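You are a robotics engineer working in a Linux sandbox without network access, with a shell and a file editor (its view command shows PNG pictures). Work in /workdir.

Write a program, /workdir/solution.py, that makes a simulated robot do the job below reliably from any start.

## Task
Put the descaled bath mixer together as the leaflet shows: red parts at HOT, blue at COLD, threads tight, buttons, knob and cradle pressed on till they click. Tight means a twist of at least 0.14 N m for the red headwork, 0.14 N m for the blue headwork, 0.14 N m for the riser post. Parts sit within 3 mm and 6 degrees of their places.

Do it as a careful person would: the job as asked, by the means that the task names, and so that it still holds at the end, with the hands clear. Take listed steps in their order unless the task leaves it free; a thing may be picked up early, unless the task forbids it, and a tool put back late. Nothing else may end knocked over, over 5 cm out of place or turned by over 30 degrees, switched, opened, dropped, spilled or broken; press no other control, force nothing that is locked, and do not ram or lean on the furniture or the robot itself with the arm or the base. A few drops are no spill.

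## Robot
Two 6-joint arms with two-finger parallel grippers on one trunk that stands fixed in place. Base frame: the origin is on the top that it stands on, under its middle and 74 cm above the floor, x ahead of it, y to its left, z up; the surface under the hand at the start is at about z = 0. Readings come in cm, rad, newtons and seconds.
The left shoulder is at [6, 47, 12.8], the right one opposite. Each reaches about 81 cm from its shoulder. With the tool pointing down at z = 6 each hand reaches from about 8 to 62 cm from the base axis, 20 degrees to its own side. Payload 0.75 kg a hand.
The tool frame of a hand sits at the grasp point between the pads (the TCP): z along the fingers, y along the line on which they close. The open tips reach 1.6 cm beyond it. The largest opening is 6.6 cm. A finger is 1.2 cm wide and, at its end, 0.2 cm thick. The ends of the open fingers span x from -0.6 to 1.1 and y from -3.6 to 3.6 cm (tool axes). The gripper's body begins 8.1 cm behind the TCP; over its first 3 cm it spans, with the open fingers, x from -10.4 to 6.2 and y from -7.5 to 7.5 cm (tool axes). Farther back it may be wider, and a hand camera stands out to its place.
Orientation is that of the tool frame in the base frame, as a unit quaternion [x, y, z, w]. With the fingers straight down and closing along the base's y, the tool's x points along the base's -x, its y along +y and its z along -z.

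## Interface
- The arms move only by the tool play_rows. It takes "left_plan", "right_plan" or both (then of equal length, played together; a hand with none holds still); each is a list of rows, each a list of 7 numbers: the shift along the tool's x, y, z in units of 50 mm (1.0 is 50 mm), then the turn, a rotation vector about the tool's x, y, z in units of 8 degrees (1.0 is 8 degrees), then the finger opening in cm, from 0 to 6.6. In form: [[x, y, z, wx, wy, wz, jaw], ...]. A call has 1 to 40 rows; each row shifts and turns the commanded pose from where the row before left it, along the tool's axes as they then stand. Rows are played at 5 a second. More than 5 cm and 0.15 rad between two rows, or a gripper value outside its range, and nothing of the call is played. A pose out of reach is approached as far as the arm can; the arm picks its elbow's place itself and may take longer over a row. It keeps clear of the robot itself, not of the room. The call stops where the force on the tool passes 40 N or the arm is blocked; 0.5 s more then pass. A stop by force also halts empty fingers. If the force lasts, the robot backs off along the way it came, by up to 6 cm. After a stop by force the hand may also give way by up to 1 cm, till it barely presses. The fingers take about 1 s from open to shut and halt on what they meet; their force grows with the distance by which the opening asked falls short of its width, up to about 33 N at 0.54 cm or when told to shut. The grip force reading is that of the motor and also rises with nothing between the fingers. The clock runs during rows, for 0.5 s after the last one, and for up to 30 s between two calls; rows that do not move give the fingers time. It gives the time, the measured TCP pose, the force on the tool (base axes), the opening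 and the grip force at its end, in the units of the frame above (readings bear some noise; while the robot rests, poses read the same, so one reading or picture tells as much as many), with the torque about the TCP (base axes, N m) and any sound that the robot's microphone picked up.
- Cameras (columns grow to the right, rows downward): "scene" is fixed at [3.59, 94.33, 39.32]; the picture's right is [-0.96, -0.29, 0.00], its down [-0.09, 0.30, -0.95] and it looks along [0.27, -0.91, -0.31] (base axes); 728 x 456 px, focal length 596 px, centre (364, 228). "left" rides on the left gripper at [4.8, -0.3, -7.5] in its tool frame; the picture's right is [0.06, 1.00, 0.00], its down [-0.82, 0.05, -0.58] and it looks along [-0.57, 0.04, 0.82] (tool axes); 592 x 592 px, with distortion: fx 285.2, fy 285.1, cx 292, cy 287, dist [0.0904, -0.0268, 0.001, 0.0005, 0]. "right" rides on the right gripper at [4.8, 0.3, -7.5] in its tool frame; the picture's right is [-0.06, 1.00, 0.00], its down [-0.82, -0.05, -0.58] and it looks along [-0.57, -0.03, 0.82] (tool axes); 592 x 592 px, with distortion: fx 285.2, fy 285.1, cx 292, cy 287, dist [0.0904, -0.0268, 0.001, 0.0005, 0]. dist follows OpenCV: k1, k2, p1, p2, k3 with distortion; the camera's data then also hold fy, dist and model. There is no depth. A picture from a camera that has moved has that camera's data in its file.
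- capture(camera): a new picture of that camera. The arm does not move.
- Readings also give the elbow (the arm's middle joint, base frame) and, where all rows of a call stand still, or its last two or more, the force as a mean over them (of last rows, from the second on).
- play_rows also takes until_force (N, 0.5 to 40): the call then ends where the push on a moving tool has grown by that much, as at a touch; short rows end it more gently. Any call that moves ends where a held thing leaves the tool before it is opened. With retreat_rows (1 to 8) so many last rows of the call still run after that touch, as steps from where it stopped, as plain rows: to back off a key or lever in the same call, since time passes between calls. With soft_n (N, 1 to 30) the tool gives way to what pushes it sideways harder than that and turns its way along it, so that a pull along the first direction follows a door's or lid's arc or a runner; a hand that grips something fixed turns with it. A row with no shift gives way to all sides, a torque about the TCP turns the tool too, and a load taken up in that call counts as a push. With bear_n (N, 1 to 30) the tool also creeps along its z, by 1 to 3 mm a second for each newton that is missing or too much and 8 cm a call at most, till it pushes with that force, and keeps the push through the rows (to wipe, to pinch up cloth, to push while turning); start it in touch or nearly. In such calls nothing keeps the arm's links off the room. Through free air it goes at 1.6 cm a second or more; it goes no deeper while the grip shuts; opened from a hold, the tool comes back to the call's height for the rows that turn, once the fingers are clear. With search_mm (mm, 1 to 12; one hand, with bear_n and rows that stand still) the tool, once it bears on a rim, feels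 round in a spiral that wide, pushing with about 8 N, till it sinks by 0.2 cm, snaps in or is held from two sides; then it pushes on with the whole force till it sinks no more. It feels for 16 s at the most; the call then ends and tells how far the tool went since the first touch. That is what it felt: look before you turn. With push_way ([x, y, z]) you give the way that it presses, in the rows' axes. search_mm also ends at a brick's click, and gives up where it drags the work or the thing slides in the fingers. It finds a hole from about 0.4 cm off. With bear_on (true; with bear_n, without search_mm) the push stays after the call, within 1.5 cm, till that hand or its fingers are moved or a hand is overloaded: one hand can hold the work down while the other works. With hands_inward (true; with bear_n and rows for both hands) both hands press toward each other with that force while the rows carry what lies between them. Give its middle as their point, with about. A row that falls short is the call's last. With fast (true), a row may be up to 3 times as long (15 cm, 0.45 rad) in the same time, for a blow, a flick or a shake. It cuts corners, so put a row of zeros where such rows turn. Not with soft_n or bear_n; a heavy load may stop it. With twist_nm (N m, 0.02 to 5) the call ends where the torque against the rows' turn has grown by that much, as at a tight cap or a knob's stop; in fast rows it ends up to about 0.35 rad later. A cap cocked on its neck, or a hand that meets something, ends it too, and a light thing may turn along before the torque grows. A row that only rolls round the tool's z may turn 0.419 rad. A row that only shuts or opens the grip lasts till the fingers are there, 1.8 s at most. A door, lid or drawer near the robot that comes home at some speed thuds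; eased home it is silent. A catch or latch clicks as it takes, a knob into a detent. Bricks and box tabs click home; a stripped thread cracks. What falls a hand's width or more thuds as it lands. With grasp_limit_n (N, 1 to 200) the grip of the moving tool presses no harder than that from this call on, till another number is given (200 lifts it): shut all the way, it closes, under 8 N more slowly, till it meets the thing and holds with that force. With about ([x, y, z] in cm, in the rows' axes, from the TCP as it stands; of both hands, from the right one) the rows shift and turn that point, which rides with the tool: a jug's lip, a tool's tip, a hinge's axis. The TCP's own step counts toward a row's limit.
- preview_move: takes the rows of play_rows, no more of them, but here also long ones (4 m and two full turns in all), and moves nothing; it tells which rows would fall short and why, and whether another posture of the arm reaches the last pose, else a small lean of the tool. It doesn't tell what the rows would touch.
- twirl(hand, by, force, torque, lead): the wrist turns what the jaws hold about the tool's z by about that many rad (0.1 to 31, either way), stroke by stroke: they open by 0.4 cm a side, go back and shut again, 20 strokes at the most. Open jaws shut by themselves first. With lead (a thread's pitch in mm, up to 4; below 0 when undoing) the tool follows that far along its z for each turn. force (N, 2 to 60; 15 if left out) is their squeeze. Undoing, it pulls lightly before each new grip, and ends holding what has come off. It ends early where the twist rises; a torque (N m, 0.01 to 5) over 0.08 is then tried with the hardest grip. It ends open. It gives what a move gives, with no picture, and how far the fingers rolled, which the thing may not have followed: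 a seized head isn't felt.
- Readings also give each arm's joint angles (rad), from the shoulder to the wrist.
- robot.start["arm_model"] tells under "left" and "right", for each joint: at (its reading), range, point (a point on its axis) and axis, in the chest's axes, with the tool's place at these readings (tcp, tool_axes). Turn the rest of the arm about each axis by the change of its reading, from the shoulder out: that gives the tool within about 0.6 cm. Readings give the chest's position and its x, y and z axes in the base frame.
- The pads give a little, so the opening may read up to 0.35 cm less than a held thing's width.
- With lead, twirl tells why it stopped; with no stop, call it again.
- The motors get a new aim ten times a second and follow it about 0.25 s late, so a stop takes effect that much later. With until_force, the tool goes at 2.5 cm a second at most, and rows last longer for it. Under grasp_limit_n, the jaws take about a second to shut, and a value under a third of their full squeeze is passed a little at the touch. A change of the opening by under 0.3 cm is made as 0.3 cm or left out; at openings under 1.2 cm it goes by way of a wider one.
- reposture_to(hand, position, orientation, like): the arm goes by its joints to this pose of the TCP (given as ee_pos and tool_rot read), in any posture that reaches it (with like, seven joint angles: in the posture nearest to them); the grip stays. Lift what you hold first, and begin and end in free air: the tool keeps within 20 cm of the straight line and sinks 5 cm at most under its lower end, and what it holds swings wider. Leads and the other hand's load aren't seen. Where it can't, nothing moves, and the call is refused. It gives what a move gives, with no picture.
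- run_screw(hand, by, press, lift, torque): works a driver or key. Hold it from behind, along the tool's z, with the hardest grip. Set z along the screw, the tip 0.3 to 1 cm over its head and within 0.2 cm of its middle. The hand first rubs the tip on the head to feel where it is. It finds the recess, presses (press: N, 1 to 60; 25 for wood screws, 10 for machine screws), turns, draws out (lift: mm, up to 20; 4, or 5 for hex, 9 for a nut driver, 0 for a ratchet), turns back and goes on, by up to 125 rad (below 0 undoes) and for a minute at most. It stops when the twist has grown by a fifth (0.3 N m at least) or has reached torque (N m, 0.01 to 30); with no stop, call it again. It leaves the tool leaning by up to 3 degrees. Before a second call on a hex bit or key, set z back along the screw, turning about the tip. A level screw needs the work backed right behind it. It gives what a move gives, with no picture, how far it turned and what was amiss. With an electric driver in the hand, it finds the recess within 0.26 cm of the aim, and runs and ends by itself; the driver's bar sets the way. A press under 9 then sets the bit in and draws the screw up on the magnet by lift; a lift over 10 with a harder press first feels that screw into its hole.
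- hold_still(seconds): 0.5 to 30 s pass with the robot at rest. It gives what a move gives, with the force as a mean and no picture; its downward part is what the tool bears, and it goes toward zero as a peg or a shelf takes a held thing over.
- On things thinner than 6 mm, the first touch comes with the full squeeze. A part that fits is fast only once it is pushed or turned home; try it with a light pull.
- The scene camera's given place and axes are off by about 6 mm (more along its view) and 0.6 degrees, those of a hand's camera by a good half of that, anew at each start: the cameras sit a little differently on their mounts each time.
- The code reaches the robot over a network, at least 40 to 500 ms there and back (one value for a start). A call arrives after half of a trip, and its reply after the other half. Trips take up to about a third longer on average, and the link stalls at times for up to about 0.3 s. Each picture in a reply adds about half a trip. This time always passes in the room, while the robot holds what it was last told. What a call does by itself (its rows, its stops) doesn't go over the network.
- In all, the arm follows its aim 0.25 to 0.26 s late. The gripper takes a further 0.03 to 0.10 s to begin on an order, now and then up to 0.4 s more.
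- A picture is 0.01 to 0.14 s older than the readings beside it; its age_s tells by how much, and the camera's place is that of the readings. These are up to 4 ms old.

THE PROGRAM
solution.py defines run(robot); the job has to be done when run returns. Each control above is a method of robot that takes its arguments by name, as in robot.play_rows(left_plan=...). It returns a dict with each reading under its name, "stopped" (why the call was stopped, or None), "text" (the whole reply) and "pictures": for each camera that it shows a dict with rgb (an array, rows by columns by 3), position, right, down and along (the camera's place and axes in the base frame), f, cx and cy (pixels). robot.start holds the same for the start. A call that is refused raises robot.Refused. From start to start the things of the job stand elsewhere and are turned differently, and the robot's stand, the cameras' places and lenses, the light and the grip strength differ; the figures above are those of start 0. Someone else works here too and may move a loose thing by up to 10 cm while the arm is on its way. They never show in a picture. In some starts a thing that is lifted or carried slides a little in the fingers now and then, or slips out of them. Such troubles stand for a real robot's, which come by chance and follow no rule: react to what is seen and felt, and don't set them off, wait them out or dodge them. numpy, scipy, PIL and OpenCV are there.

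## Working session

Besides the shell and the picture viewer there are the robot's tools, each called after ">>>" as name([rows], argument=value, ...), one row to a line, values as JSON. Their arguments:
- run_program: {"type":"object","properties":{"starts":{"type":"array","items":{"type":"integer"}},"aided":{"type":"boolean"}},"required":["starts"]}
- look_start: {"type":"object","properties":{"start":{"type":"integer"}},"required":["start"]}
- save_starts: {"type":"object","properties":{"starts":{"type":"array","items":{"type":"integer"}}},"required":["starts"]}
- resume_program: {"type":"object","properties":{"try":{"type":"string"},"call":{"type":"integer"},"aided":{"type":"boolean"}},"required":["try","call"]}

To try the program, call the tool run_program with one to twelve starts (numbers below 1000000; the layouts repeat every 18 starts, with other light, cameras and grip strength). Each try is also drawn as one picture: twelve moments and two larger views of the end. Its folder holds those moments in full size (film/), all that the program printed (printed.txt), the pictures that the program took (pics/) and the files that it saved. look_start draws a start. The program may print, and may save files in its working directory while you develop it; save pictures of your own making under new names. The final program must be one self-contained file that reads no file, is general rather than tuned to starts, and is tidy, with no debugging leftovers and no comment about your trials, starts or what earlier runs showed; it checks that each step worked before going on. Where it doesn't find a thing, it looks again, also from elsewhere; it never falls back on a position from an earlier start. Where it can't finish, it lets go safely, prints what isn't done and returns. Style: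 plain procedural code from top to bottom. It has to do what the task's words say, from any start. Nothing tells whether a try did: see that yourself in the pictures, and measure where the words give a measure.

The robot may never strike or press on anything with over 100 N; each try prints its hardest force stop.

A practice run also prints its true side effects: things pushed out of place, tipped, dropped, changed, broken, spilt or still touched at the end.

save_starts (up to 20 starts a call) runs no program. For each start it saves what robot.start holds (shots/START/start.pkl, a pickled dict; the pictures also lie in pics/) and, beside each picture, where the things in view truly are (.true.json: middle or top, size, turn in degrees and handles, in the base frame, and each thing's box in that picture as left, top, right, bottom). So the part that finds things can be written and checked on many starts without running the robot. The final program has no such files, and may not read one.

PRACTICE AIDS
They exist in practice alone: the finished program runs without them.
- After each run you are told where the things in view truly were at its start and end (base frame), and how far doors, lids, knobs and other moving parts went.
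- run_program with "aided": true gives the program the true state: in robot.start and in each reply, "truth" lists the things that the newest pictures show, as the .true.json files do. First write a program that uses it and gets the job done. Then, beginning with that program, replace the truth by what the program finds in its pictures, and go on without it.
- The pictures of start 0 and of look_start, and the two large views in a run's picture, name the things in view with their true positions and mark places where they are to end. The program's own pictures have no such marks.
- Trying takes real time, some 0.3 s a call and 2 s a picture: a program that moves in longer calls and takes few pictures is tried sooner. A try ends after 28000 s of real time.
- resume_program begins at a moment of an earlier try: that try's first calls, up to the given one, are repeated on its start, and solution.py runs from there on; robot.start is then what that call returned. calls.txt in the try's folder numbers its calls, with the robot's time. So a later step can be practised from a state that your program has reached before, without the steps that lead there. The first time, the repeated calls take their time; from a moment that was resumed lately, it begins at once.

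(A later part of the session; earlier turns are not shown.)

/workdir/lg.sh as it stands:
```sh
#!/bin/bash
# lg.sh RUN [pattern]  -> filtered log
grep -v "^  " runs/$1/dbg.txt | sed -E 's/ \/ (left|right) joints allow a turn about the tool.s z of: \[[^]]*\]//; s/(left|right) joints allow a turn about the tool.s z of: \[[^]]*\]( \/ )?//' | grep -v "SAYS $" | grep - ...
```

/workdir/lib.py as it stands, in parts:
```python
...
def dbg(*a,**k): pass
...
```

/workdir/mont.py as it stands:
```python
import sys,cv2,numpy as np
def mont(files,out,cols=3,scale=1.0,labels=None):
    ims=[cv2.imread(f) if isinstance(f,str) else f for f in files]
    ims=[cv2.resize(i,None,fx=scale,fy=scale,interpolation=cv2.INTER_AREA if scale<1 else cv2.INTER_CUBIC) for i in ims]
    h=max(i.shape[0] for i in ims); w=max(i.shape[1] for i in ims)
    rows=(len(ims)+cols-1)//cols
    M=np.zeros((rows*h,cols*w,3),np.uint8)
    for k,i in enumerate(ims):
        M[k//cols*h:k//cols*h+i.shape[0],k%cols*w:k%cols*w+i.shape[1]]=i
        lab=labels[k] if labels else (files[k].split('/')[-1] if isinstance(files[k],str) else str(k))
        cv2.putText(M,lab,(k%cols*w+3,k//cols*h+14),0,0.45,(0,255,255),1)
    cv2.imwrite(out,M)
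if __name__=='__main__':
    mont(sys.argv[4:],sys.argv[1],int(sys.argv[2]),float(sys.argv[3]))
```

```bash
cd /workdir && for r in runs/018*; do echo "== $r"; ./lg.sh ${r#runs/} "SETBACK|REPLAN|blocked|FOUND|stopped|missing" 150 | grep -v "torque against\|twist" | head -30; done
```

```text
== runs/018_start1021
[38 70s] missing ['handle', 'handle']
[187 417s] stopped stopped in row 40 (left hand): the torque grew by the amount asked; the commanded pose is now the measured one
[224 488s] FOUND blue headwork [14.22  0.41  1.57] 99.9 0.703
[279 604s] stopped stopped in row 11 (right hand): the torque grew by the amount asked; the commanded pose is now the measured one
[354 747s] FOUND handle [13.99 -0.02  1.2 ] 1.52 0.613
[433 884s] TRUE blocked at 0.80 red button [-8.87  0.16 14.5 ] tilt 2 yaw 43 mixer [33.1, 3.9, 4.6] -77
[520 1085s] stopped stopped in row 37 (left hand): the torque grew by the amount asked; the commanded pose is now the measured one
[529 1098s] stopped stopped in row 3 (left hand): the torque grew by the amount asked; the commanded pose is now the measured one
[576 1180s] FOUND cradle [14.12  0.05  2.26] 0.279 0.61
[639 1295s] FOUND handset [34.    5.94 19.84] 0.238 0.65
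== runs/018_start192
[38 70s] missing ['handle', 'handle']
[158 390s] FOUND red headwork [13.87  1.99  1.28] 88.9 0.659
[213 512s] stopped stopped in row 37 (right hand): the torque grew by the amount asked; the commanded pose is now the measured one
[285 658s] stopped stopped in row 5 (right hand): the torque grew by the amount asked; the commanded pose is now the measured one
[415 898s] TRUE blocked at 0.67 red button [-8.93  0.09 14.3 ] tilt 4 yaw 57 mixer [30.3, -4.4, 4.6] -175
[421 904s] TRUE blocked at 0.77 red button [-9.02  0.2  14.4 ] tilt 2 yaw 58 mixer [30.3, -4.4, 4.6] -175
[523 1104s] stopped stopped in row 3 (right hand): the torque grew by the amount asked; the commanded pose is now the measured one
[532 1115s] stopped stopped in row 3 (right hand): the torque grew by the amount asked; the commanded pose is now the measured one
[606 1233s] FOUND handset [31.71 -5.64 19.72] 5.87 0.709
[633 1294s] FOUND handset [31.57 -5.63 19.63] 9.16 0.718
[659 1353s] FOUND handset [31.7  -5.78 19.77] 2.61 0.714
== runs/018_start193
[38 66s] missing ['handle', 'handle']
[185 405s] stopped stopped in row 40 (left hand): the torque grew by the amount asked; the commanded pose is now the measured one
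[224 481s] FOUND blue headwork [13.97  0.17  1.19] 89.6 0.718
[276 580s] stopped stopped in row 10 (right hand): the torque grew by the amount asked; the commanded pose is now the measured one
[355 719s] FOUND handle [14.04 -0.08  1.3 ] 1.78 0.648
[477 945s] FOUND riser [13.79  0.04  1.71] 95.1 0.665
[533 1068s] stopped stopped in row 9 (left hand): the torque grew by the amount asked; the commanded pose is now the measured one
[542 1080s] stopped stopped in row 3 (left hand): the torque grew by the amount asked; the commanded pose is now the measured one
[581 1142s] FOUND cradle [13.96  0.02  2.13] 0.634 0.663
[643 1257s] FOUND handset [34.19  5.95 19.69] 9.52 0.66
[669 1307s] FOUND handset [34.43  6.12 19.74] 5.51 0.668
[696 1365s] FOUND handset [34.09  6.59 19.66] 7.35 0.67
[727 1436s] FOUND handset [34.17  6.62 19.8 ] 3.79 0.681
[753 1488s] FOUND handset [34.26  6.2  19.85] 0.668 0.658
== runs/018_start194
[38 70s] missing ['handle', 'handle']
[114 287s] SETBACK the jumper is not where it was
[122 302s] FOUND jumper [19.39 24.39  2.58] 2.09 0.716
[137 332s] TRUE blocked at 1.33 jumper [ 9.14 -0.2   8.4 ] tilt 3 yaw 41 mixer [30.3, -5.4, 4.6] 9
[202 465s] stopped stopped in row 6 (left hand): the torque grew by the amount asked; the commanded pose is now the measured one
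[222 494s] stopped stopped in row 5 (left hand): the held thing left the tool; the commanded pose is now the measured one
[222 494s] SETBACK stopped in row 5 (left hand): the held thing left the tool; the commanded pose is now the measured one
[231 509s] FOUND blue headwork [34.62 28.01  2.38] 101 0.721
[285 623s] stopped stopped in row 31 (right hand): the torque grew by the amount asked; the commanded pose is now the measured one
[428 871s] TRUE blocked at 0.84 red button [-8.89  0.   14.4 ] tilt 1 yaw 33 mixer [30.2, -5.4, 4.6] 7
[534 1078s] stopped stopped in row 3 (right hand): the torque grew by the amount asked; the commanded pose is now the measured one
[543 1088s] stopped stopped in row 3 (right hand): the torque grew by the amount asked; the commanded pose is now the measured one
[615 1210s] FOUND handset [28.37 -3.6  19.75] 3.02 0.684
== runs/018_start195
[38 65s] missing ['handle', 'handle']
[84 219s] stopped stopped in row 10 (left hand): the held thing left the tool; the commanded pose is now the measured one
[84 219s] SETBACK stopped in row 10 (left hand): the held thing left the tool; the commanded pose is now the measured one
[93 235s] FOUND piston [33.51  3.12  3.07] 91.7 0.755
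[157 394s] FOUND jumper [14.42  0.07  1.55] 0.852 0.687
[227 521s] stopped stopped in row 40 (left hand): the torque grew by the amount asked; the commanded pose is now the measured one
[295 642s] stopped stopped in row 32 (right hand): the torque grew by the amount asked; the commanded pose is now the measured one
[317 676s] stopped stopped in row 5 (left hand): the held thing left the tool; the commanded pose is now the measured one
[317 676s] SETBACK stopped in row 5 (left hand): the held thing left the tool; the commanded pose is now the measured one
[326 691s] FOUND shroud [48.83 29.54  2.57] 0.678 0.689
[392 818s] FOUND handle [13.94 -0.1   1.3 ] 1.6 0.636
[449 914s] TRUE blocked at 0.96 knob [ 0.08 -5.51  9.2 ] tilt 1 yaw 153 mixer [35.5, -3.4, 4.6] -95
[564 1117s] stopped stopped in row 40 (right hand): the torque grew by the amount asked; the commanded pose is now the measured one
[585 1143s] stopped stopped in row 3 (right hand): the torque grew by the amount asked; the commanded pose is now the measured one
[593 1151s] stopped stopped in row 3 (right hand): the torque grew by the amount asked; the commanded pose is now the measured one
[668 1260s] FOUND handset [38.36 -1.77 19.71] 1.8 0.626
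[696 1312s] FOUND handset [38.31 -2.32 19.73] 1.24 0.637
[725 1380s] FOUND handset [38.38 -2.15 19.69] 6.1 0.635
[754 1446s] FOUND handset [38.32 -1.97 19.74] 1.19 0.616
== runs/018_start196
[38 78s] missing ['handle', 'handle']
[90 251s] TRUE blocked at 1.81 piston [0.19 0.1  8.9 ] tilt 1 yaw -71 mixer [32.4, -1.2, 4.6] -127
[97 260s] TRUE blocked at 1.95 piston [0.15 0.32 9.  ] tilt 2 yaw -72 mixer [32.4, -1.2, 4.6] -127
[142 352s] TRUE blocked at 0.72 jumper [ 9.17 -0.02  7.6 ] tilt 1 yaw 99 mixer [32.4, -1.2, 4.6] -127
[203 486s] stopped stopped in row 40 (left hand): the torque grew by the amount asked; the commanded pose is now the measured one
[233 541s] TRUE blocked at 1.74 blue headwork [9.17 0.48 9.9 ] tilt 2 yaw -76 mixer [32.3, -1.2, 4.6] -127
[279 643s] stopped stopped in row 36 (right hand): the torque grew by the amount asked; the commanded pose is now the measured one
[363 810s] FOUND handle [13.98 -0.07  1.16] 0.657 0.625
[422 937s] TRUE blocked at 0.82 knob [-0.01 -5.44  9.  ] tilt 4 yaw 34 mixer [32.3, -1.2, 4.6] -127
[496 1077s] FOUND handle [28.03 -9.55 12.6 ] 1.78 0.611
[547 1194s] stopped stopped in row 39 (right hand): the torque grew by the amount asked; the commanded pose is now the measured one
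[556 1208s] stopped stopped in row 3 (right hand): the torque grew by the amount asked; the commanded pose is now the measured one
[585 1253s] TRUE blocked at 0.96 cradle [-0.17  0.08 18.8 ] tilt 1 yaw 1 mixer [32.3, -1.2, 4.6] -127
[638 1347s] FOUND handset [34.67 -0.87 19.72] 4.92 0.68
[668 1424s] FOUND handset [34.74 -0.92 19.75] 2.35 0.67
== runs/018_start197
[38 66s] missing ['handle', 'handle']
[92 231s] TRUE blocked at 1.71 piston [0.03 0.1  8.8 ] tilt 180 yaw 79 mixer [38.0, 3.7, 4.6] -87
[121 279s] SETBACK the jumper is not where it was
[129 295s] FOUND jumper [39.79 12.46  8.58] 0.969 0.654
[148 335s] SETBACK the jumper is not where it was
[157 359s] FOUND jumper [40.44 -5.29  8.52] 0.921 0.602
[213 483s] stopped stopped in row 33 (left hand): the torque grew by the amount asked; the commanded pose is now the measured one
[281 612s] stopped stopped in row 40 (right hand): the torque grew by the amount asked; the commanded pose is now the measured one
[363 747s] FOUND handle [13.94 -0.1   1.04] 1.16 0.578
[424 858s] TRUE blocked at 0.67 knob [ 0.09 -5.41  9.  ] tilt 11 yaw -17 mixer [38.0, 3.7, 4.6] -88
[426 859s] SETBACK the part has tipped in the fingers
[427 862s] REPLAN 0.211 True
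[436 872s] TRUE blocked at 0.86 knob [-0.01 -5.4   9.2 ] tilt 0 yaw -48 mixer [38.0, 3.7, 4.6] -88
[462 909s] TRUE blocked at 0.48 red button [-8.72  0.21 14.3 ] tilt 17 yaw -6 mixer [38.0, 3.8, 4.6] -88
[464 910s] SETBACK the part has tipped in the fingers
[465 913s] REPLAN 0.356 True
[472 921s] TRUE blocked at 0.62 red button [-8.82  0.11 14.3 ] tilt 2 yaw -33 mixer [38.0, 3.8, 4.6] -88
[566 1097s] stopped stopped in row 3 (left hand): the torque grew by the amount asked; the commanded pose is now the measured one
[587 1121s] stopped stopped in row 2 (left hand): the torque grew by the amount asked; the commanded pose is now the measured one
[609 1146s] stopped stopped in row 2 (left hand): the torque grew by the amount asked; the commanded pose is now the measured one
[617 1155s] stopped stopped in row 2 (left hand): the torque grew by the amount asked; the commanded pose is now the measured one
[652 1212s] FOUND cradle [13.79 -0.2   2.06] 0.77 0.552
[703 1308s] TRUE blocked at 1.43 handset [ 0.27  0.15 22.36] tilt 1 yaw 0 mixer [38.0, 3.8, 4.6] -88
[723 1340s] FOUND handset [40.26  4.94 19.66] 3.54 0.676
== runs/018_start200
[38 78s] missing ['handle', 'handle']
[141 402s] FOUND jumper [14.06 -0.66  1.62] 0.139 0.758
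[213 580s] stopped stopped in row 33 (right hand): the torque grew by the amount asked; the commanded pose is now the measured one
[281 717s] stopped stopped in row 39 (left hand): the torque grew by the amount asked; the commanded pose is now the measured one
[296 740s] SETBACK the shroud is not where it was
[304 755s] FOUND shroud [27.51 19.69  2.4 ] 0.898 0.622
[424 1001s] TRUE blocked at 0.79 red button [-9.06 -0.04 14.4 ] tilt 3 yaw -61 mixer [27.9, -1.1, 4.6] 117
[529 1231s] stopped stopped in row 3 (right hand): the torque grew by the amount asked; the commanded pose is now the measured one
[538 1244s] stopped stopped in row 2 (right hand): the torque grew by the amount asked; the commanded pose is now the measured one
[619 1391s] FOUND handset [27.27 -3.5  19.68] 7.09 0.715
[646 1459s] FOUND handset [27.25 -3.56 19.75] 4.73 0.708
[675 1540s] FOUND handset [27.29 -3.69 19.78] 2.45 0.71
== runs/018_start2031
[38 71s] missing ['handle', 'handle', 'riser']
[112 286s] TRUE blocked at 0.67 jumper [-8.81  0.19  7.6 ] tilt 2 yaw -172 mixer [35.6, -3.4, 4.6] -96
[145 377s] FOUND jumper [14.51  0.12  1.62] 0.955 0.729
[179 442s] TRUE blocked at 0.16 red headwork [-9.    0.07  8.3 ] tilt 0 yaw -136 mixer [35.6, -3.5, 4.6] -96
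[222 525s] stopped stopped in row 40 (left hand): the torque grew by the amount asked; the commanded pose is now the measured one
[294 661s] stopped stopped in row 34 (right hand): the torque grew by the amount asked; the commanded pose is now the measured one
[377 818s] FOUND handle [13.86 -0.09  1.17] 0.66 0.594
[492 1042s] TRUE blocked at 0.66 blue button [ 8.93  0.09 14.3 ] tilt 0 yaw 113 mixer [35.4, -3.3, 4.6] -95
== runs/018_start204
[38 72s] missing ['handle', 'handle']
[137 357s] FOUND jumper [19.34  9.96  1.66] 0.647 0.727
[155 406s] TRUE blocked at 1.25 jumper [ 8.96 -0.15  8.3 ] tilt 1 yaw 82 mixer [24.8, 1.1, 4.6] -165
[217 535s] stopped stopped in row 38 (left hand): the torque grew by the amount asked; the commanded pose is now the measured one
[248 588s] TRUE blocked at 0.18 blue headwork [9.01 0.05 8.3 ] tilt 0 yaw -104 mixer [24.8, 1.2, 4.6] -165
[254 594s] TRUE blocked at 0.22 blue headwork [9.09 0.34 8.4 ] tilt 1 yaw -105 mixer [24.8, 1.2, 4.6] -165
[297 680s] stopped stopped in row 30 (left hand): the torque grew by the amount asked; the commanded pose is now the measured one
[523 1091s] stopped stopped in row 3 (right hand): the torque grew by the amount asked; the commanded pose is now the measured one
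[532 1102s] stopped stopped in row 3 (right hand): the torque grew by the amount asked; the commanded pose is now the measured one
[587 1188s] stopped stopped in row 4 (right hand): the held thing left the tool; the commanded pose is now the measured one
[587 1188s] SETBACK stopped in row 4 (right hand): the held thing left the tool; the commanded pose is now the measured one
[596 1204s] FOUND handset [ 37.11 -33.14   3.4 ] 7.14 0.704
[622 1247s] FOUND handset [27.21 -0.06 19.83] 2.86 0.664
== runs/018_start206
[38 71s] missing ['handle', 'handle']
[147 353s] TRUE blocked at 0.18 red headwork [-8.94  0.23  8.3 ] tilt 7 yaw 35 mixer [27.7, 4.2, 4.6] -16
[192 442s] stopped stopped in row 10 (left hand): the torque grew by the amount asked; the commanded pose is now the measured one
[258 566s] stopped stopped in row 40 (left hand): the torque grew by the amount asked; the commanded pose is now the measured one
[322 679s] stopped stopped in row 5 (right hand): the held thing left the tool; the commanded pose is now the measured one
[322 679s] SETBACK stopped in row 5 (right hand): the held thing left the tool; the commanded pose is now the measured one
[331 697s] FOUND handle [ 22.84 -15.54   1.93] 1.15 0.726
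[358 752s] stopped stopped in row 8 (right hand): the held thing left the tool; the commanded pose is now the measured one
[358 752s] SETBACK stopped in row 8 (right hand): the held thing left the tool; the commanded pose is now the measured one
[367 771s] FOUND handle [21.33 -4.96  1.01] 180 0.673
[367 771s] SETBACK there is no way to take the handle
[375 793s] FOUND handle [21.33 -4.98  1.06] 179 0.688
[375 793s] SETBACK there is no way to take the handle
[383 814s] FOUND handle [21.33 -4.98  1.07] 179 0.686
[383 814s] SETBACK there is no way to take the handle
[391 834s] FOUND handle [21.31 -4.97  1.06] 179 0.683
[391 834s] SETBACK there is no way to take the handle
[399 855s] FOUND handle [21.33 -4.98  1.03] 179 0.69
[399 855s] SETBACK there is no way to take the handle
[407 876s] FOUND handle [21.32 -4.99  1.08] 179 0.691
[407 876s] SETBACK there is no way to take the handle
[415 896s] FOUND handle [21.32 -4.97  1.03] 179 0.683
[415 896s] SETBACK there is no way to take the handle
[423 918s] FOUND handle [21.31 -4.97  1.07] 179 0.685
[423 918s] SETBACK there is no way to take the handle
[431 940s] FOUND handle [21.32 -4.97  1.04] 179 0.676
[431 940s] SETBACK there is no way to take the handle
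[439 960s] FOUND handle [21.31 -4.98  1.04] 179 0.683
[439 960s] SETBACK there is no way to take the handle
[447 981s] FOUND handle [21.32 -4.97  1.03] 179 0.681
== runs/018_start3040
[38 74s] missing ['handle', 'handle']
[92 250s] TRUE blocked at 1.95 piston [0.21 0.24 9.  ] tilt 1 yaw -77 mixer [32.4, -1.2, 4.6] -127
[118 300s] TRUE blocked at 1.65 jumper [-9.01  0.18  8.4 ] tilt 8 yaw 158 mixer [32.4, -1.2, 4.6] -127
[200 473s] stopped stopped in row 31 (left hand): the torque grew by the amount asked; the commanded pose is now the measured one
[272 622s] stopped stopped in row 36 (right hand): the torque grew by the amount asked; the commanded pose is now the measured one
[351 783s] FOUND handle [14.1  -0.3   0.91] 0.297 0.696
[408 896s] TRUE blocked at 0.93 knob [-0.01 -5.52  9.1 ] tilt 0 yaw 32 mixer [32.3, -0.8, 4.6] -126
[434 939s] TRUE blocked at 0.89 red button [-8.78  0.09 14.4 ] tilt 7 yaw 109 mixer [32.3, -0.8, 4.6] -126
[453 977s] SETBACK something is in the fingers' way
[539 1157s] stopped stopped in row 39 (right hand): the torque grew by the amount asked; the commanded pose is now the measured one
[548 1170s] stopped stopped in row 2 (right hand): the torque grew by the amount asked; the commanded pose is now the measured one
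[569 1199s] SETBACK something is in the fingers' way
[631 1316s] FOUND handset [34.49 -1.1  19.84] 3.07 0.612
```

```bash
cd /workdir && cat r.sh; ./lg.sh 018_start193 "." 200 | awk -F'[[ ]' '$2>=618' | head -120
```

```text
#!/bin/bash
./lg.sh $1 "" ${4:-150} | awk -v a=$2 -v b=$3 '{n=substr($1,2)+0} n>=a&&n<=b' | sed -E 's/\[ +/[/g; s/ +/ /g'
[618 1215s] part handset [-0.28 -0.22  0.8  -0.23 -0.4  -0.47] [0.7 1.  1. ]
[618 1215s] TRUE take handset [34.18  4.46  4.46] tilt 6 yaw -4 mixer [33.3, 4.1, 4.6] -76
[620 1218s] at part [-1.07  0.4  -0.28] [-0.5  0.2  2.1]
[621 1220s] opening 2.11
[624 1226s] held [-0.62 -0.01 -0.41  0.41 -0.3  -0.25] [ 0.65  0.65 60.42] [0]
[624 1226s] mixer [ 1.29  0.14  0.16  0.07 -0.36 -0.31] 0.614
[625 1229s] bring 3.40 [ 0.71  1.56 -5.82] [6.5 7.8 1.6]
[626 1229s] held [-0.1  -0.01 -0.05  0.32 -0.06 -0.26] [ 0.67  0.67 61.  ] [0]
[626 1229s] mixer [-1.48 -1.06 -0.06 -0.19  0.15 -0.04] 0.646
[627 1231s] bring 1.45 [ 0.12  0.07 -0.71] [5.5 8.5 0.3]
[628 1232s] bring 0.65 [-0.23 -0.55  1.09] [5.6 7.5 0.6]
[629 1233s] bring 0.18 [ 0.08 -0.05  0.93] [4.7 7.6 0.5]
[630 1235s] bring -0.30 [ 0.08 -0.26  2.35] [5.8 7.3 1. ]
[634 1238s] TRUE seated handset [ 0.57 -0.14 20.86] tilt 9 yaw 0 mixer [33.3, 4.1, 4.6] -76
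[634 1238s] mixer [ 1.39  0.88 -0.37  0.25 -0.09  0.24] 0.637
[634 1238s] part handset [ 1.05 -1.67 -0.98 -1.17  5.26  0.12] [0.7 1.  1. ]
[643 1257s] mixer [-0.91  0.04  0.65 -0.14  0.24  0.36] 0.623
[643 1257s] mixer [-0.9   0.07 -0.43  0.03  0.18 -0.28] 0.614
[643 1257s] mixer [ 1.06  0.89  0.64  0.13 -0.08  0.23] 0.601
[643 1257s] mixer [ 0.36  0.33 -0.21 -0.07  0.15  0.2 ] 0.595
[643 1257s] AGAIN handset 4 [0.16 0.06 0.17] [0.66 1.   4.  ]
[643 1257s] FOUND handset [34.19  5.95 19.69] 9.52 0.66
[643 1257s] seat? [0.28 0.05 0.01] [ 9.52 -0.35]
[643 1257s] PLAN handset 0.69 handset direct left (0, 0, -110) [34.19  5.95 19.69]
[645 1275s] part handset [-1.48 -0.89  0.73  1.02 -0.05 -0.31] [0.7 1.  1. ]
[645 1275s] TRUE take handset [ 0.57 -0.14 20.86] tilt 9 yaw 0 mixer [33.3, 4.1, 4.6] -76
[647 1278s] at part [ 0.51 -0.89 -0.49] [ 4.4 -5.   1.5]
[648 1279s] opening 2.11
[651 1283s] held [-0.4   0.02  0.08  1.21 -0.53 -0.63] [ 0.38  0.38 93.25] [0]
[651 1283s] mixer [-0.62 -0.53 -0.03 -0.02 -0.28 -0.2 ] 0.586
[652 1286s] bring 3.40 [-1.05 -0.41  0.42] [ 3.1 -5.8  0.9]
[653 1286s] held [-0.   -0.   -0.04 -0.14  0.15  0.1 ] [ 0.41  0.41 93.71] [0]
[653 1286s] mixer [ 0.04 -0.38  0.09  0.   -0.03  0.11] 0.586
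[654 1288s] bring 1.45 [ 0.3  -0.26  0.76] [ 3.2 -5.9 -0.1]
[655 1290s] bring 0.65 [ 0.16 -0.37 -1.34] [ 3.6 -5.2 -0.5]
[656 1291s] bring 0.18 [ 0.02 -0.47 -0.25] [ 3.8 -4.9  0.2]
[657 1292s] bring -0.30 [ 0.34 -0.75  3.76] [-1.2  1.1  3.9]
[661 1296s] TRUE seated handset [ 0.52  0.08 20.86] tilt 6 yaw 0 mixer [33.3, 4.1, 4.6] -76
[661 1296s] mixer [-0.32  1.61 -0.49  0.23  0.21  0.09] 0.584
[661 1296s] part handset [-0.49 -1.57  1.23  0.62  2.65  0.47] [0.7 1.  1. ]
[669 1307s] mixer [-0.18 -2.1   0.6  -0.27 -0.17 -0.21] 0.598
[669 1307s] mixer [-0.15  0.39 -0.56  0.08  0.21 -0.26] 0.622
[669 1307s] mixer [ 0.69  0.39  0.47  0.   -0.04  0.26] 0.6
[669 1307s] mixer [ 0.57  0.59 -0.15 -0.05  0.17  0.19] 0.603
[669 1307s] AGAIN handset 4 [ 0.17 -0.02 -0.08] [0.67 1.   4.  ]
[669 1307s] FOUND handset [34.43  6.12 19.74] 5.51 0.668
[669 1307s] seat? [ 0.18 -0.08  0.01] [5.51 0.3 ]
[669 1307s] PLAN handset 0.883 handset direct left (0, 0, 100) [34.43  6.12 19.74]
[671 1326s] part handset [-1.7  -0.17  0.11  0.   -0.24 -0.27] [0.65 0.94 1.  ]
[671 1326s] TRUE take handset [ 0.52  0.08 20.86] tilt 6 yaw 0 mixer [33.3, 4.1, 4.6] -76
[673 1330s] at part [-0.92 -0.17  0.55] [ 3.6 -5.3  2.9]
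[674 1331s] opening 2.11
[677 1334s] held [ 1.86 -0.03 -0.54  0.67  0.05 -0.08] [ 0.7   0.7  82.42] [0]
[677 1334s] mixer [-0.41 -1.15 -0.21 -0.01 -0.32 -0.26] 0.671
[678 1337s] bring 3.40 [ 1.67  0.65 -0.35] [-3.4  5.9 -4.4]
[679 1337s] held [ 0.45  0.   -0.25 -0.02 -0.08  0.01] [ 0.71  0.71 81.98] [0]
[679 1337s] mixer [-0.03  0.82 -0.11  0.17  0.05 -0.05] 0.646
[680 1339s] bring 1.45 [-0.78 -1.33  0.31] [ 4.2 -5.8  0.9]
[681 1340s] bring 1.45 [ 0.39 -0.46  0.09] [ 4.2 -6.2  0.9]
[682 1342s] bring 0.65 [0.41 0.18 1.03] [ 4.  -5.4  1.2]
[683 1343s] bring 0.18 [-0.11  0.67  0.08] [ 4.3 -5.7 -0.5]
[684 1344s] bring -0.30 [-0.29  0.81  4.57] [ 4.4 -5.8  2.9]
[688 1348s] TRUE seated handset [-0.01  0.   20.86] tilt 6 yaw 0 mixer [33.3, 4.1, 4.6] -76
[688 1348s] mixer [-0.93 -0.6   0.23 -0.09  0.06  0.  ] 0.63
[688 1348s] part handset [ 0.19  2.94  1.65 -1.72  6.45 -0.29] [0.7 1.  1. ]
[696 1365s] mixer [ 0.12 -0.05  0.02 -0.12 -0.04  0.13] 0.631
[696 1365s] mixer [ 0.24 -0.84 -0.42 -0.12 -0.06 -0.14] 0.637
[696 1365s] mixer [ 0.62  0.46  0.67  0.05 -0.04  0.15] 0.606
[696 1365s] mixer [-0.21  1.13 -0.29  0.04  0.36 -0.19] 0.605
[696 1365s] AGAIN handset 4 [ 0.13  0.18 -0.21] [0.67 1.   4.  ]
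[696 1365s] FOUND handset [34.09  6.59 19.66] 7.35 0.67
[696 1365s] seat? [-0.34  0.08 -0.04] [ 7.35 -0.38]
[696 1365s] PLAN handset 3.72 handset direct right (0, 0, -60) [34.09  6.59 19.66]
[699 1392s] part handset [-1.41 -1.58 -0.25  0.18 -0.99  0.17] [0.68 1.   1.  ]
[699 1392s] TRUE take handset [-0.01  0.   20.86] tilt 6 yaw 0 mixer [33.3, 4.1, 4.6] -76
[703 1397s] at part [-0.39  1.88  1.08] [2.9 4.5 0.5]
[704 1398s] opening 2.1
[707 1402s] held [ 2.17 -0.16 -0.62 -0.25  0.12  0.39] [  0.66   0.66 134.75] [0]
[707 1402s] mixer [-1.95 -0.34 -0.37  0.16 -0.23 -0.11] 0.66
[708 1404s] bring 3.40 [ 1.8  -0.82  3.58] [-4.7 -5.8 -5. ]
[709 1404s] held [ 0.25 -0.04 -0.23  0.21  0.08  0.2 ] [  0.7    0.7  134.29] [0]
[709 1404s] mixer [ 1.8  -1.1  -0.02 -0.17 -0.15  0.13] 0.649
[710 1407s] bring 1.45 [-0.09 -1.51 -3.36] [ 4.   5.7 -0.2]
[711 1408s] bring 1.45 [-0.62 -0.21  2.84] [-3.4 -5.4 -4. ]
[712 1410s] bring 0.65 [-0.66  1.94  1.11] [0.5 0.7 0.2]
[713 1411s] bring 0.18 [-0.28  2.33 -0.34] [ 3.1  4.9 -0.8]
[714 1412s] bring -0.30 [-0.02  3.11  2.69] [4.6 5.4 1.6]
[718 1416s] TRUE seated handset [-0.01  0.   20.86] tilt 3 yaw 0 mixer [33.3, 4.1, 4.6] -76
[718 1416s] mixer [ 0.36  0.43 -0.07  0.03 -0.11  0.14] 0.629
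[718 1416s] part handset [ 0.02  3.45 -1.   -0.69  3.01 -0.32] [0.67 1.   1.  ]
[727 1436s] mixer [ 0.27 -0.56  0.42 -0.2   0.    0.06] 0.622
[727 1436s] mixer [-0.57  0.4  -0.28  0.11  0.24 -0.2 ] 0.611
[727 1436s] mixer [ 0.6   0.1   0.69  0.05 -0.14  0.13] 0.617
[727 1436s] mixer [-0.16  1.02 -0.1  -0.02  0.3  -0.06] 0.605
[727 1436s] AGAIN handset 4 [0.15 0.12 0.18] [0.68 1.   4.  ]
[727 1436s] FOUND handset [34.17  6.62 19.8 ] 3.79 0.681
[727 1436s] seat? [-0.33  0.08  0.01] [ 3.79 -0.35]
[727 1436s] PLAN handset 4.02 handset direct left (0, 0.35, -120) [34.17  6.62 19.8 ]
[729 1456s] part handset [-1.69 -2.02  0.45  0.35 -1.08 -0.5 ] [0.67 0.9  1.  ]
[729 1456s] TRUE take handset [-0.01  0.   20.86] tilt 3 yaw 0 mixer [33.3, 4.1, 4.6] -76
[731 1459s] at part [-0.32  1.14 -0.29] [ 4.9 -4.3  0.7]
[732 1460s] opening 2.11
[735 1464s] held [-0.55  0.03 -0.52  0.44 -0.41 -0.52] [ 0.56  0.56 87.88] [0]
[735 1464s] mixer [-2.55 -2.93  0.27 -0.08 -0.09  0.07] 0.611
[736 1467s] bring 3.40 [ 2.18  0.13 -0.44] [ 6.3 -5.2  0.2]
[737 1467s] held [-0.02  0.01 -0.14  0.02  0.01  0.03] [ 0.59  0.59 87.73] [0]
[737 1467s] mixer [ 1.29  0.37  0.16  0.04  0.01 -0.03] 0.612
[738 1469s] bring 1.45 [-0.16 -0.38  1.48] [0.6 0.  0.2]
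[739 1471s] bring 0.65 [-0.54  0.56  0.11] [ 6.2 -4.1  0.1]
[740 1472s] bring 0.18 [-0.36  1.04 -0.19] [0.9 0.6 0.1]
[741 1473s] bring -0.30 [-0.    0.16  3.7 ] [ 2.1  2.5 10.3]
[745 1477s] TRUE seated handset [ 0.38 -0.09 20.86] tilt 1 yaw 0 mixer [33.3, 4.1, 4.6] -76
[745 1477s] mixer [-0.06 -1.09 -0.76 -0.27 -0.19 -0.16] 0.594
[745 1477s] part handset [ 0.06  0.19  1.38  0.19 -0.76 -0.35] [0.71 0.67 1.  ]
[753 1488s] mixer [ 0.21  2.62 -0.34  0.32  0.14  0.3 ] 0.622
[753 1488s] mixer [ 0.11  0.2   0.16  0.13  0.18 -0.39] 0.612
[753 1488s] mixer [ 0.48  1.15  0.3   0.02 -0.18  0.32] 0.601
[753 1488s] mixer [ 0.6  -0.13  0.06 -0.02  0.25  0.12] 0.598
[753 1488s] AGAIN handset 4 [ 0.23  0.15 -0.1 ] [0.66 1.   4.  ]
[753 1488s] FOUND handset [34.26  6.2  19.85] 0.668 0.658
```

```bash
cd /workdir && cat devhook.py | head -120; cat m_dev.py; sed -n 60,140p lib.py
```

```text
"""dev: wraps the robot so that every call and reply is recorded; dbg() goes to dbg.txt"""
import pickle,time,os,cv2,numpy as np
T0=time.time(); REC=[]; LAST={'t':0.0,'n':0,'truth':None}
def dbg(*a,level=1):
    with np.printoptions(precision=2,suppress=True,linewidth=220):
        s=' '.join(('%.3g'%x if isinstance(x,(float,np.floating)) else str(x)) for x in a)
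    with open('dbg.txt','a') as f: f.write(('  ' if level>1 else '')+'[%d %.0fs] '%(LAST['n'],LAST['t'])+s+'\n')
def keep(name,k,r):
    d={a:b for a,b in r.items() if a!='pictures'}; d['pictures']={}
    for c,p in r.get('pictures',{}).items():
        f='im%04d_%s.png'%(LAST['n'],c[0]); cv2.imwrite(f,p['rgb'][:,:,::-1]); d['pictures'][c]=dict({a:b for a,b in p.items() if a!='rgb'},file=f)
    LAST['t']=r.get('time',LAST['t']); LAST['truth']=r.get('truth',LAST['truth'])
    with open('rec.pkl','ab') as f: pickle.dump((LAST['n'],name,k,d,time.time()-T0),f)
def stash(kind,**k):
    with open('stash.pkl','ab') as f: pickle.dump((LAST['n'],kind,k),f)
class Wrap:
    def __init__(s,robot): s.r=robot; s.start=robot.start; s.Refused=robot.Refused; keep('start',{},robot.start)
    def __getattr__(s,name):
        def f(**k):
            r=getattr(s.r,name)(**k); LAST['n']+=1; keep(name,k,r); return r
        return f

NAMES={'mixer':'bath mixer body','jumper':'washer jumper','shroud':'bell shroud','piston':'diverter piston','handle':'cross handle','handset':'shower handset','red button':'red index button','blue button':'blue index button','knob':'diverter knob','riser':'riser post','cradle':'handset cradle'}
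def show(v,thing,tag):
    u=project(v,local(v['camera'],points_of(thing)))[0]; c=(u.min(0)+u.max(0))/2; h=np.ptp(u,axis=0).max()*0.75+10
    if tag=='mixer' or h>230: c,h=vec(290,230),230
    s=180/h; M=np.array([[s,0,180-s*c[0]],[0,s,180-s*c[1]]]); im=cv2.warpAffine(v['rgb'][:,:,::-1].copy(),M,(360,360),flags=cv2.INTER_CUBIC)
    for p in outline_points(v,thing['shape'],thing['pose'])[1]@M[:,:2].T+M[:,2]: cv2.circle(im,tuple(np.int32(p*16).tolist()),12,(0,255,0),-1,cv2.LINE_AA,4)
    cv2.imwrite('s%04d_%s.jpg'%(LAST['n'],tag),im)
def tell(hand,thing,tag):
    """true place of the thing on the mixer"""
    if not LAST['truth']: return
    if hand: look(hand)
    T=LAST['truth']; m=[t for t in T if t['name']=='bath mixer body']
    if m: LAST['m']=m[0]
    if 'm' not in LAST: return
    m=LAST['m']; R=rot_z(np.radians(m['yaw'])); M=(vec(*m['centre'])*vec(1,1,0)+R@vec(0,2.3,0),R)
    p=held_pose(hand)[0] if hand and ARM[hand]['held'] else thing['pose'][0]
    c=[t for t in T if t['name']==NAMES.get(thing['kind'],thing['kind'])]
    if not c: return dbg('TRUE',tag,'unseen')
    t=min(c,key=lambda t:norm(vec(*t['centre'])-p)); q=thing['shape']['quads'].reshape(-1,3); mid=(q.min(0)+q.max(0))/2
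    dbg('TRUE',tag,thing['kind'],local(M,vec(*t['centre']))-mid,'tilt',t['tilt'],'yaw',(t['yaw']-m['yaw']+180)%360-180,'mixer',m['centre'],m['yaw'])
RESUME=__RESUME__
def snapshot(goal):
    A={h:{k:v for k,v in ARM[h].items() if k not in('maps','inside')} for h in HANDS}
    T=[dict(t) for t in THINGS]; ids={id(t):n for t,n in zip(THINGS,T)}
    for t in T:
        if t['kind'] in KINDS and t['kind']!='mixer': t['shape']=None
    for h in HANDS:
        if A[h]['held']: A[h]['held']=ids[id(A[h]['held'])]
        if 'plan' in A[h]: A[h]['plan']={k:(True if k=='thing' else v) for k,v in A[h]['plan'].items()}
    pickle.dump((A,T,{k:v for k,v in JOB.items() if k not in('robot','cloud')},[s is goal for s in STEPS].index(True),LAST.get('m')),open('state%04d.pkl'%LAST['n'],'wb'))
def resume(todo):
    A,T,J,k,m=pickle.load(open(RESUME,'rb'))
    for h in HANDS: ARM[h].update(A[h])
    for t in T: t['shape']=t['shape'] or KINDS[t['kind']][0]
    THINGS[:]=T; JOB.update(J)
    if 'fitted' not in J:
        k+=2*(k>=12); JOB['fitted']={tuple(g['place']):(g['kind'],(g['place']-THREAD_DEPTH*(g['how']=='screw')*UP,EYE)) for g in STEPS[:k]}
    del todo[:k]
    if m: LAST['m']=m
    return True
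def truth(s):
    out=[]
    for f in glob.glob(f'/workdir/shots/{int(s)%18}/pics/*.true.json'):
        d=json.load(open(f)); d=d['things'] if isinstance(d,dict) else d
        for t in d:
            if not any(t['name']==o['name'] and t.get('centre')==o.get('centre') for o in out): out.append(t)
    return out
def overlay(v,shape,pose,out=400,pad=1.25,col=(0,255,0),more=()):
    u=project(v,local(v['camera'],carry(pose,shape['centres'])))[0]; c=(u.min(0)+u.max(0))/2; h=min(np.ptp(u,axis=0).max()*pad/2+4,330); s=out/2/h
    M=np.array([[s,0,out/2-s*c[0]],[0,s,out/2-s*c[1]]]); im=cv2.warpAffine(bgr(v),M,(out,out),flags=cv2.INTER_CUBIC)
    for sh,po,cl in [(shape,pose,col)]*any(col)+list(more):
        e,m,a,l=outline_points(v,sh,po)
        for p in m@M[:,:2].T+M[:,2]: cv2.circle(im,tuple(np.int32(p*16).tolist()),14,cl,-1,cv2.LINE_AA,4)
    return im

def load_any(run,fresh=False):
    """calibrated views of any run (cached)"""
    old=int(run[:3])<7
    V=load_old(run) if old else load_views(run,['survey'])
    f=f'/workdir/runs/{run}/cal3.pkl'
    if fresh or not os.path.exists(f):
        calibrate(V); pickle.dump(({h:ARM[h]['cal'] for h in HANDS},[v['camera'] for v in V],JOB['cloud']),open(f,'wb'))
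    cal,cams,JOB['cloud']=pickle.load(open(f,'rb'))
    for h in HANDS: ARM[h]['cal']=cal[h]
    for v,c in zip(V,cams): v['camera']=c
    return V

def load_state(run,n):
    """THINGS, cal and level as they were at the last look up to call n"""
    boot(run); k=[k for m,kind,k in stashes(run) if kind=='view' and m<=n][-1]
    for h in HANDS: ARM[h]['cal']=k['cal'][h]
    JOB['level']=k['level']; THINGS[:]=[new_thing(a,p) for a,p in k['things'] if a in KINDS]
    return k

def load_snap(run,n=None):
    """ARM, THINGS, JOB from the last state snapshot up to call n; gives the step"""
    boot(run); f=[f for f in sorted(glob.glob(f'/workdir/runs/{run}/state*.pkl')) if n is None or int(f[-8:-4])<=n][-1]
    A,T,J,k,m=pickle.load(open(f,'rb'))
    for h in HANDS: ARM[h].update(A[h])
    for t in T: t['shape']=t['shape'] or KINDS[t['kind']][0]
    THINGS[:]=T; JOB.update(J); return STEPS[k]
```

```bash
cd /workdir && cat > t_roll.py <<'E'
from lib import *
import re
for f in sorted(glob.glob('runs/01[3-8]*/dbg.txt')):
    run=f.split('/')[1]; L=[l for l in open(f).read().splitlines() if not l.startswith('  ')]
    R=None
    for i,l in enumerate(L):
        if 'TRUE seated handset' in l:
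            n=int(l.split()[0][1:])
            take=[x for x in L[:i] if 'TRUE take handset' in x]
            plan=[x for x in L[:i] if 'PLAN handset' in x]
            br=[x for x in L[:i] if 'bring' in x]
            if not take or not plan: continue
            sq=lambda s:re.sub(r' +',' ',s)
            print(run[:3]+run[9:],n,sq(plan[-1].split('direct')[-1].split('[')[0]),'take',take[-1].split('tilt')[1].split()[0],'->',sq(l.split('handset')[1].split('yaw')[0]),'|',sq(br[-2].split('bring')[1]),sq(br[-1].split('bring')[1]))
E
python3 t_roll.py
```

```text
01316 667  right (0, 0, 70)  take 7 ->  [ 0.3 0.08 20.86] tilt 4  |  0.55 [ 1.06 1.49 -6.44] [ 1.4 1.5 11. ]  -0.30 [1.15 0.97 1.98] [5.1 6.4 8.8]
01319 541  right (0, 0, -60)  take 7 ->  [ 0.36 -0.02 20.86] tilt 1  |  0.55 [0.89 0.28 0.56] [4.4 5.5 0. ]  -0.30 [0.46 0.31 2.32] [4.9 6.3 0.4]
01324 562  right (0, 0, -90)  take 6 ->  [ 0.22 -0.02 20.86] tilt 1  |  0.55 [ 0.39 0.1 -0.28] [3.5 7.1 0.6]  -0.30 [0.52 0.13 3.26] [3.4 7.3 1.5]
01328 677  right (0, 0, 60)  take 6 ->  [ 0.44 0.03 20.86] tilt 2  |  0.55 [0.17 0.91 2.17] [-0.5 1. 1.3]  -0.30 [-0.43 0.61 3. ] [3.4 6.6 1.8]
01344 631  right (0, 0, 100)  take 6 ->  [ 0.3 -0.02 20.86] tilt 7  |  0.55 [-0.21 -0.13 -3.22] [ 3.3 10.5 1.2]  -0.30 [-0.65 -0.61 3.44] [ 1.8 2.8 -1.2]
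01344 649  left (0, 0, -90)  take 7 ->  [ 0.3 -0.02 20.86] tilt 3  |  0.55 [0.16 0.41 0.58] [ 2.1 -6.4 -0.1]  -0.30 [0.2 0.15 3.19] [ 3.8 -6.2 2.4]
01429 345  right (0, 0, 70)  take 7 ->  [ 0.48 0. 20.86] tilt 1  |  0.18 [-0.85 -0.27 2.44] [-0.7 1.7 1.3]  -0.30 [-0.8 -0.2 3.48] [-1.9 -0.7 9.3]
01436 385  right (0, 0, 60)  take 6 ->  [ 0.62 0.02 20.86] tilt 1  |  0.18 [ 0.58 0.86 -1.79] [3.3 1.6 9.3]  -0.30 [-0.13 -1.13 2.94] [6.1 7.9 1.2]
01439 375  right (0, 0, -110)  take 7 ->  [ 0.47 0.12 20.86] tilt 8  |  0.18 [0.3 0.33 0.64] [5. 8.2 0.7]  -0.30 [0.37 0.18 5.68] [4.2 5.5 2.4]
01441 389  right (0, 0, 60)  take 7 ->  [ 0.51 0.12 20.86] tilt 9  |  0.18 [-0.12 0.51 -0.67] [4.5 6.6 0.2]  -0.30 [-0.27 0.17 3.64] [4.7 6.1 0.9]
01445 395  right (0, 0, 60)  take 6 ->  [ 0.28 0.04 20.86] tilt 4  |  0.18 [-0.14 0.39 -0.23] [5.3 6.1 0.3]  -0.30 [-0.39 0.05 3.59] [5.4 8.5 2.5]
01448 462  right (0, 0, 90)  take 6 ->  [ 0.37 0.09 20.86] tilt 7  |  0.18 [0.01 0.48 0.67] [3.8 6.6 1.4]  -0.30 [0.07 0.34 4.63] [3.6 5.8 1.4]
01448 489  right (0, 0, -80)  take 7 ->  [ 0.27 0.1 20.86] tilt 1  |  0.18 [ 0. 0.23 -0.11] [0.9 0.3 0.1]  -0.30 [0.23 0.67 3.47] [-1.6 -1.9 9. ]
016120 630  right (0, 0, 90)  take 6 ->  [ 0.25 0. 20.86] tilt 8  |  0.18 [ 0.78 -0.52 1.23] [3.4 4.7 0.4]  -0.30 [ 0.61 -0.96 4.65] [ 2.6 -0.7 9.3]
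016120 657  right (0, 0, -80)  take 8 ->  [ 0.37 0.09 20.86] tilt 0  |  0.18 [ 0.1 -0.21 -0.61] [ 0.1 2.7 -0.8]  -0.30 [ 0.22 -0.09 3.91] [ 0.2 1.5 12.7]
016121 746  right (0, 0, 60)  take 7 ->  [ 0.4 0. 20.86] tilt 4  |  0.18 [ 1.03 -0.77 2.33] [5. 6. 0.]  -0.30 [1.13 0.77 3.26] [ 2.6 -1.5 10.4]
016121 774  left (0, 0, -110)  take 4 ->  [ 0.38 -0.09 20.86] tilt 9  |  0.18 [-0.57 0.24 -0.01] [ 1.1 -1.2 -0.7]  -0.30 [-0.31 -0.25 3.51] [ 0.4 -0.9 9.3]
016121 801  left (0, 0, 100)  take 9 ->  [ 0.18 -0.05 20.86] tilt 4  |  0.18 [-0. 0.77 0.27] [ 4. -5.9 1. ]  -0.30 [0.54 0.83 3.66] [ 0.4 -0.3 12.2]
016122 616  right (0, 0, 100)  take 6 ->  [ 0.31 -0.03 20.86] tilt 7  |  0.18 [ 0.3 -0.02 1.24] [2.6 7.5 1.4]  -0.30 [ 0.3 -0.1 3.21] [ 0.9 2.7 11.8]
016122 642  right (0, 0, -110)  take 7 ->  [ 0.32 0.07 20.86] tilt 6  |  0.18 [-0.72 0.09 -1.57] [-0.4 1. 11.3]  -0.30 [-0.59 0.21 3.23] [-1.1 0.5 9.1]
016122 668  right (0, 0.35, -70)  take 6 ->  [ 0.22 0.08 20.86] tilt 2  |  0.18 [-0.75 0.07 0.01] [ 4.8 5.7 -0.5]  -0.30 [-1.07 0.33 3.34] [6. 6.8 2.6]
016123 775  right (0, 0, -70)  take 7 ->  [ 0.23 0.05 20.86] tilt 1  |  0.18 [0.88 1.28 0.93] [4.6 6.1 0.7]  -0.30 [1.19 1.36 2.78] [4.6 6.4 2.6]
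016124 652  right (0, 0, 70)  take 6 ->  [ 0.24 -0.08 20.86] tilt 1  |  0.18 [-0.25 -1.16 -0.59] [4.5 5.9 0. ]  -0.30 [ 0.47 -0.24 2.6 ] [ 0.4 -1.6 9.5]
016125 701  right (0, 0.35, 60)  take 6 ->  [ 0.33 0.03 20.86] tilt 1  |  0.18 [0.73 0.92 0.34] [4.9 6.7 0.9]  -0.30 [0.59 1.11 3.28] [5.3 7.3 1.7]
016129 600  right (0, 0, -110)  take 6 ->  [ 0.5 -0.02 20.86] tilt 4  |  0.18 [0.2 0.73 0.09] [4.8 5.9 0.2]  -0.30 [-0.13 0.45 4.77] [4.7 6.8 2.8]
016130 668  right (0, 0, 60)  take 6 ->  [ 0.6 0.13 20.86] tilt 1  |  0.18 [-0.29 0.93 -0.88] [-1. -1.7 4.5]  -0.30 [-0.21 1.29 3.82] [ 0.2 0.1 11. ]
016131 661  right (0, 0, 60)  take 7 ->  [ 0.32 0. 20.86] tilt 0  |  0.18 [ 0.76 0.22 -0.15] [6.1 6.6 0.1]  -0.30 [ 0.45 -0.28 3.87] [4.5 5.3 1.7]
016133 618  right (0, 0, -70)  take 6 ->  [ 0.26 -0. 20.86] tilt 3  |  0.18 [0.14 0.4 3.08] [4.9 5.8 0.8]  -0.30 [0.05 0.31 4.41] [4.4 6. 1.1]
016134 630  right (0, 0.35, 100)  take 6 ->  [ 0.32 0.03 20.86] tilt 1  |  0.18 [ 0.06 0.52 -0.22] [3. 8.7 1.3]  -0.30 [0.06 0.6 4.48] [1.9 6.6 3.9]
016135 665  right (0, 0, -70)  take 7 ->  [ 0.42 0.06 20.86] tilt 1  |  0.18 [-0.24 0.21 2.47] [ 2.2 5.9 -0.2]  -0.30 [-0.28 0.18 6.69] [4. 6.2 3.6]
0181021 630  right (0, 0, 60)  take 7 ->  [ 0.26 0. 20.86] tilt 1  |  0.18 [0.02 0.42 0.14] [6.2 7.7 0.3]  -0.30 [ 0.01 -0.03 3.48] [5.7 7.8 1. ]
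018192 598  right (0, 0, 90)  take 6 ->  [ 0.17 -0.05 20.86] tilt 6  |  0.18 [ 0.67 -0.33 -0.81] [ 0.6 -1.4 2.7]  -0.30 [0.28 0.42 4.02] [2.9 4.8 2.5]
018192 625  right (0, 0, -90)  take 6 ->  [ 0.27 -0.16 20.86] tilt 9  |  0.18 [0.26 0.35 0.08] [-1.3 -2.7 -1.4]  -0.30 [0.16 0.08 4.24] [3.6 6.9 3.6]
018192 651  right (0, 0, 60)  take 9 ->  [ 0.18 0.05 20.86] tilt 2  |  0.18 [ 1.13 0.5 -0.16] [0.8 1.9 1.7]  -0.30 [1.64 0.44 4.4 ] [-2.2 2. 11.7]
018193 634  right (0, 0, 60)  take 6 ->  [ 0.57 -0.14 20.86] tilt 9  |  0.18 [ 0.08 -0.05 0.93] [4.7 7.6 0.5]  -0.30 [ 0.08 -0.26 2.35] [5.8 7.3 1. ]
018193 661  left (0, 0, -110)  take 9 ->  [ 0.52 0.08 20.86] tilt 6  |  0.18 [ 0.02 -0.47 -0.25] [ 3.8 -4.9 0.2]  -0.30 [ 0.34 -0.75 3.76] [-1.2 1.1 3.9]
018193 688  left (0, 0, 100)  take 6 ->  [-0.01 0. 20.86] tilt 6  |  0.18 [-0.11 0.67 0.08] [ 4.3 -5.7 -0.5]  -0.30 [-0.29 0.81 4.57] [ 4.4 -5.8 2.9]
018193 718  right (0, 0, -60)  take 6 ->  [-0.01 0. 20.86] tilt 3  |  0.18 [-0.28 2.33 -0.34] [ 3.1 4.9 -0.8]  -0.30 [-0.02 3.11 2.69] [4.6 5.4 1.6]
018193 745  left (0, 0.35, -120)  take 3 ->  [ 0.38 -0.09 20.86] tilt 1  |  0.18 [-0.36 1.04 -0.19] [0.9 0.6 0.1]  -0.30 [-0. 0.16 3.7 ] [ 2.1 2.5 10.3]
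018194 607  right (0, 0, 100)  take 6 ->  [ 0.25 0. 20.86] tilt 3  |  0.18 [-0.34 0.74 1.84] [3.6 8.2 2.1]  -0.30 [-0.37 0.01 4.07] [4.1 8.2 2.8]
018195 660  right (0, 0, -70)  take 7 ->  [ 0.08 -0.04 20.86] tilt 2  |  0.18 [0.59 2.35 5.02] [4.4 5.4 1.9]  -0.30 [0.47 2.13 4.87] [6.1 6.9 2.6]
018195 688  right (0, 0, 60)  take 2 ->  [ 0.58 0. 20.86] tilt 1  |  0.18 [0.44 0.78 4.56] [6.6 5. 2.6]  -0.30 [0.64 1.04 4.52] [-0.9 -1.2 0.5]
018195 716  left (0, 0, -110)  take 1 ->  [ 0.48 -0.01 20.86] tilt 6  |  0.18 [ 0.14 -0.21 2.66] [0.5 0.1 1.9]  -0.30 [ 0.29 -0.6 4.87] [-0.6 0.1 11.4]
018195 745  left (0, 0, 110)  take 6 ->  [ 0.28 -0.02 20.86] tilt 1  |  0.18 [ 0.03 -0.82 -0.03] [-0.2 0.7 3.4]  -0.30 [-0.1 -0.5 5.21] [ 4.7 -8.9 1.1]
018196 630  right (0, 0, 70)  take 6 ->  [ 0.32 -0.02 20.86] tilt 5  |  0.18 [1.32 0.66 1.12] [4.8 6.4 0.2]  -0.30 [0.76 0.75 3.2 ] [4.2 4.2 0.1]
018196 659  left (0, 0, 110)  take 5 ->  [ 0.18 -0. 20.86] tilt 2  |  0.18 [0.37 0.52 0.04] [ 5.6 -6.6 0. ]  -0.30 [ 0.01 -0.2 4.52] [-0.9 2.1 2.4]
018197 714  right (0, 0.35, 60)  take 6 ->  [ 0.47 0.05 20.86] tilt 4  |  0.34 [ 0.16 -0.96 0.93] [0. 1.1 0.1]  -0.30 [0.76 0.08 2.51] [-0.2 -0.1 10.6]
018200 611  right (0, 0, -90)  take 6 ->  [ 0.37 -0.01 20.86] tilt 7  |  0.18 [-0.09 0.75 -0.69] [2.2 6.9 0.5]  -0.30 [-0.16 0.44 4.49] [2.5 6.4 4.5]
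018200 638  right (0, 0, 100)  take 7 ->  [ 0.37 -0.01 20.86] tilt 5  |  0.18 [-0.35 -0.1 2.78] [ 3.5 6. -0.1]  -0.30 [-0.63 -0.18 4.94] [3.6 5.8 3.6]
018200 666  left (0, 0, 60)  take 5 ->  [ 0.19 0.08 20.86] tilt 2  |  0.18 [ 0.54 -0.07 -0.5 ] [ 1.8 -5.7 -0.5]  -0.30 [ 1.19 -1.77 3.34] [-0.1 0.4 10.1]
018204 614  right (0, 0, 70)  take 7 ->  [ 0.47 0.12 20.86] tilt 3  |  0.18 [ 0.32 -0.18 0.47] [0.6 0.3 0.6]  -0.30 [0.51 0.01 3.2 ] [-0.6 1.1 10.8]
0183040 623  right (0, 0, 70)  take 7 ->  [ 0.4 0.04 20.86] tilt 4  |  0.18 [ 0.62 -0.51 -0.23] [3.6 5.8 0. ]  -0.30 [0.92 0.08 3.17] [-0.5 -2.7 6.9]
```

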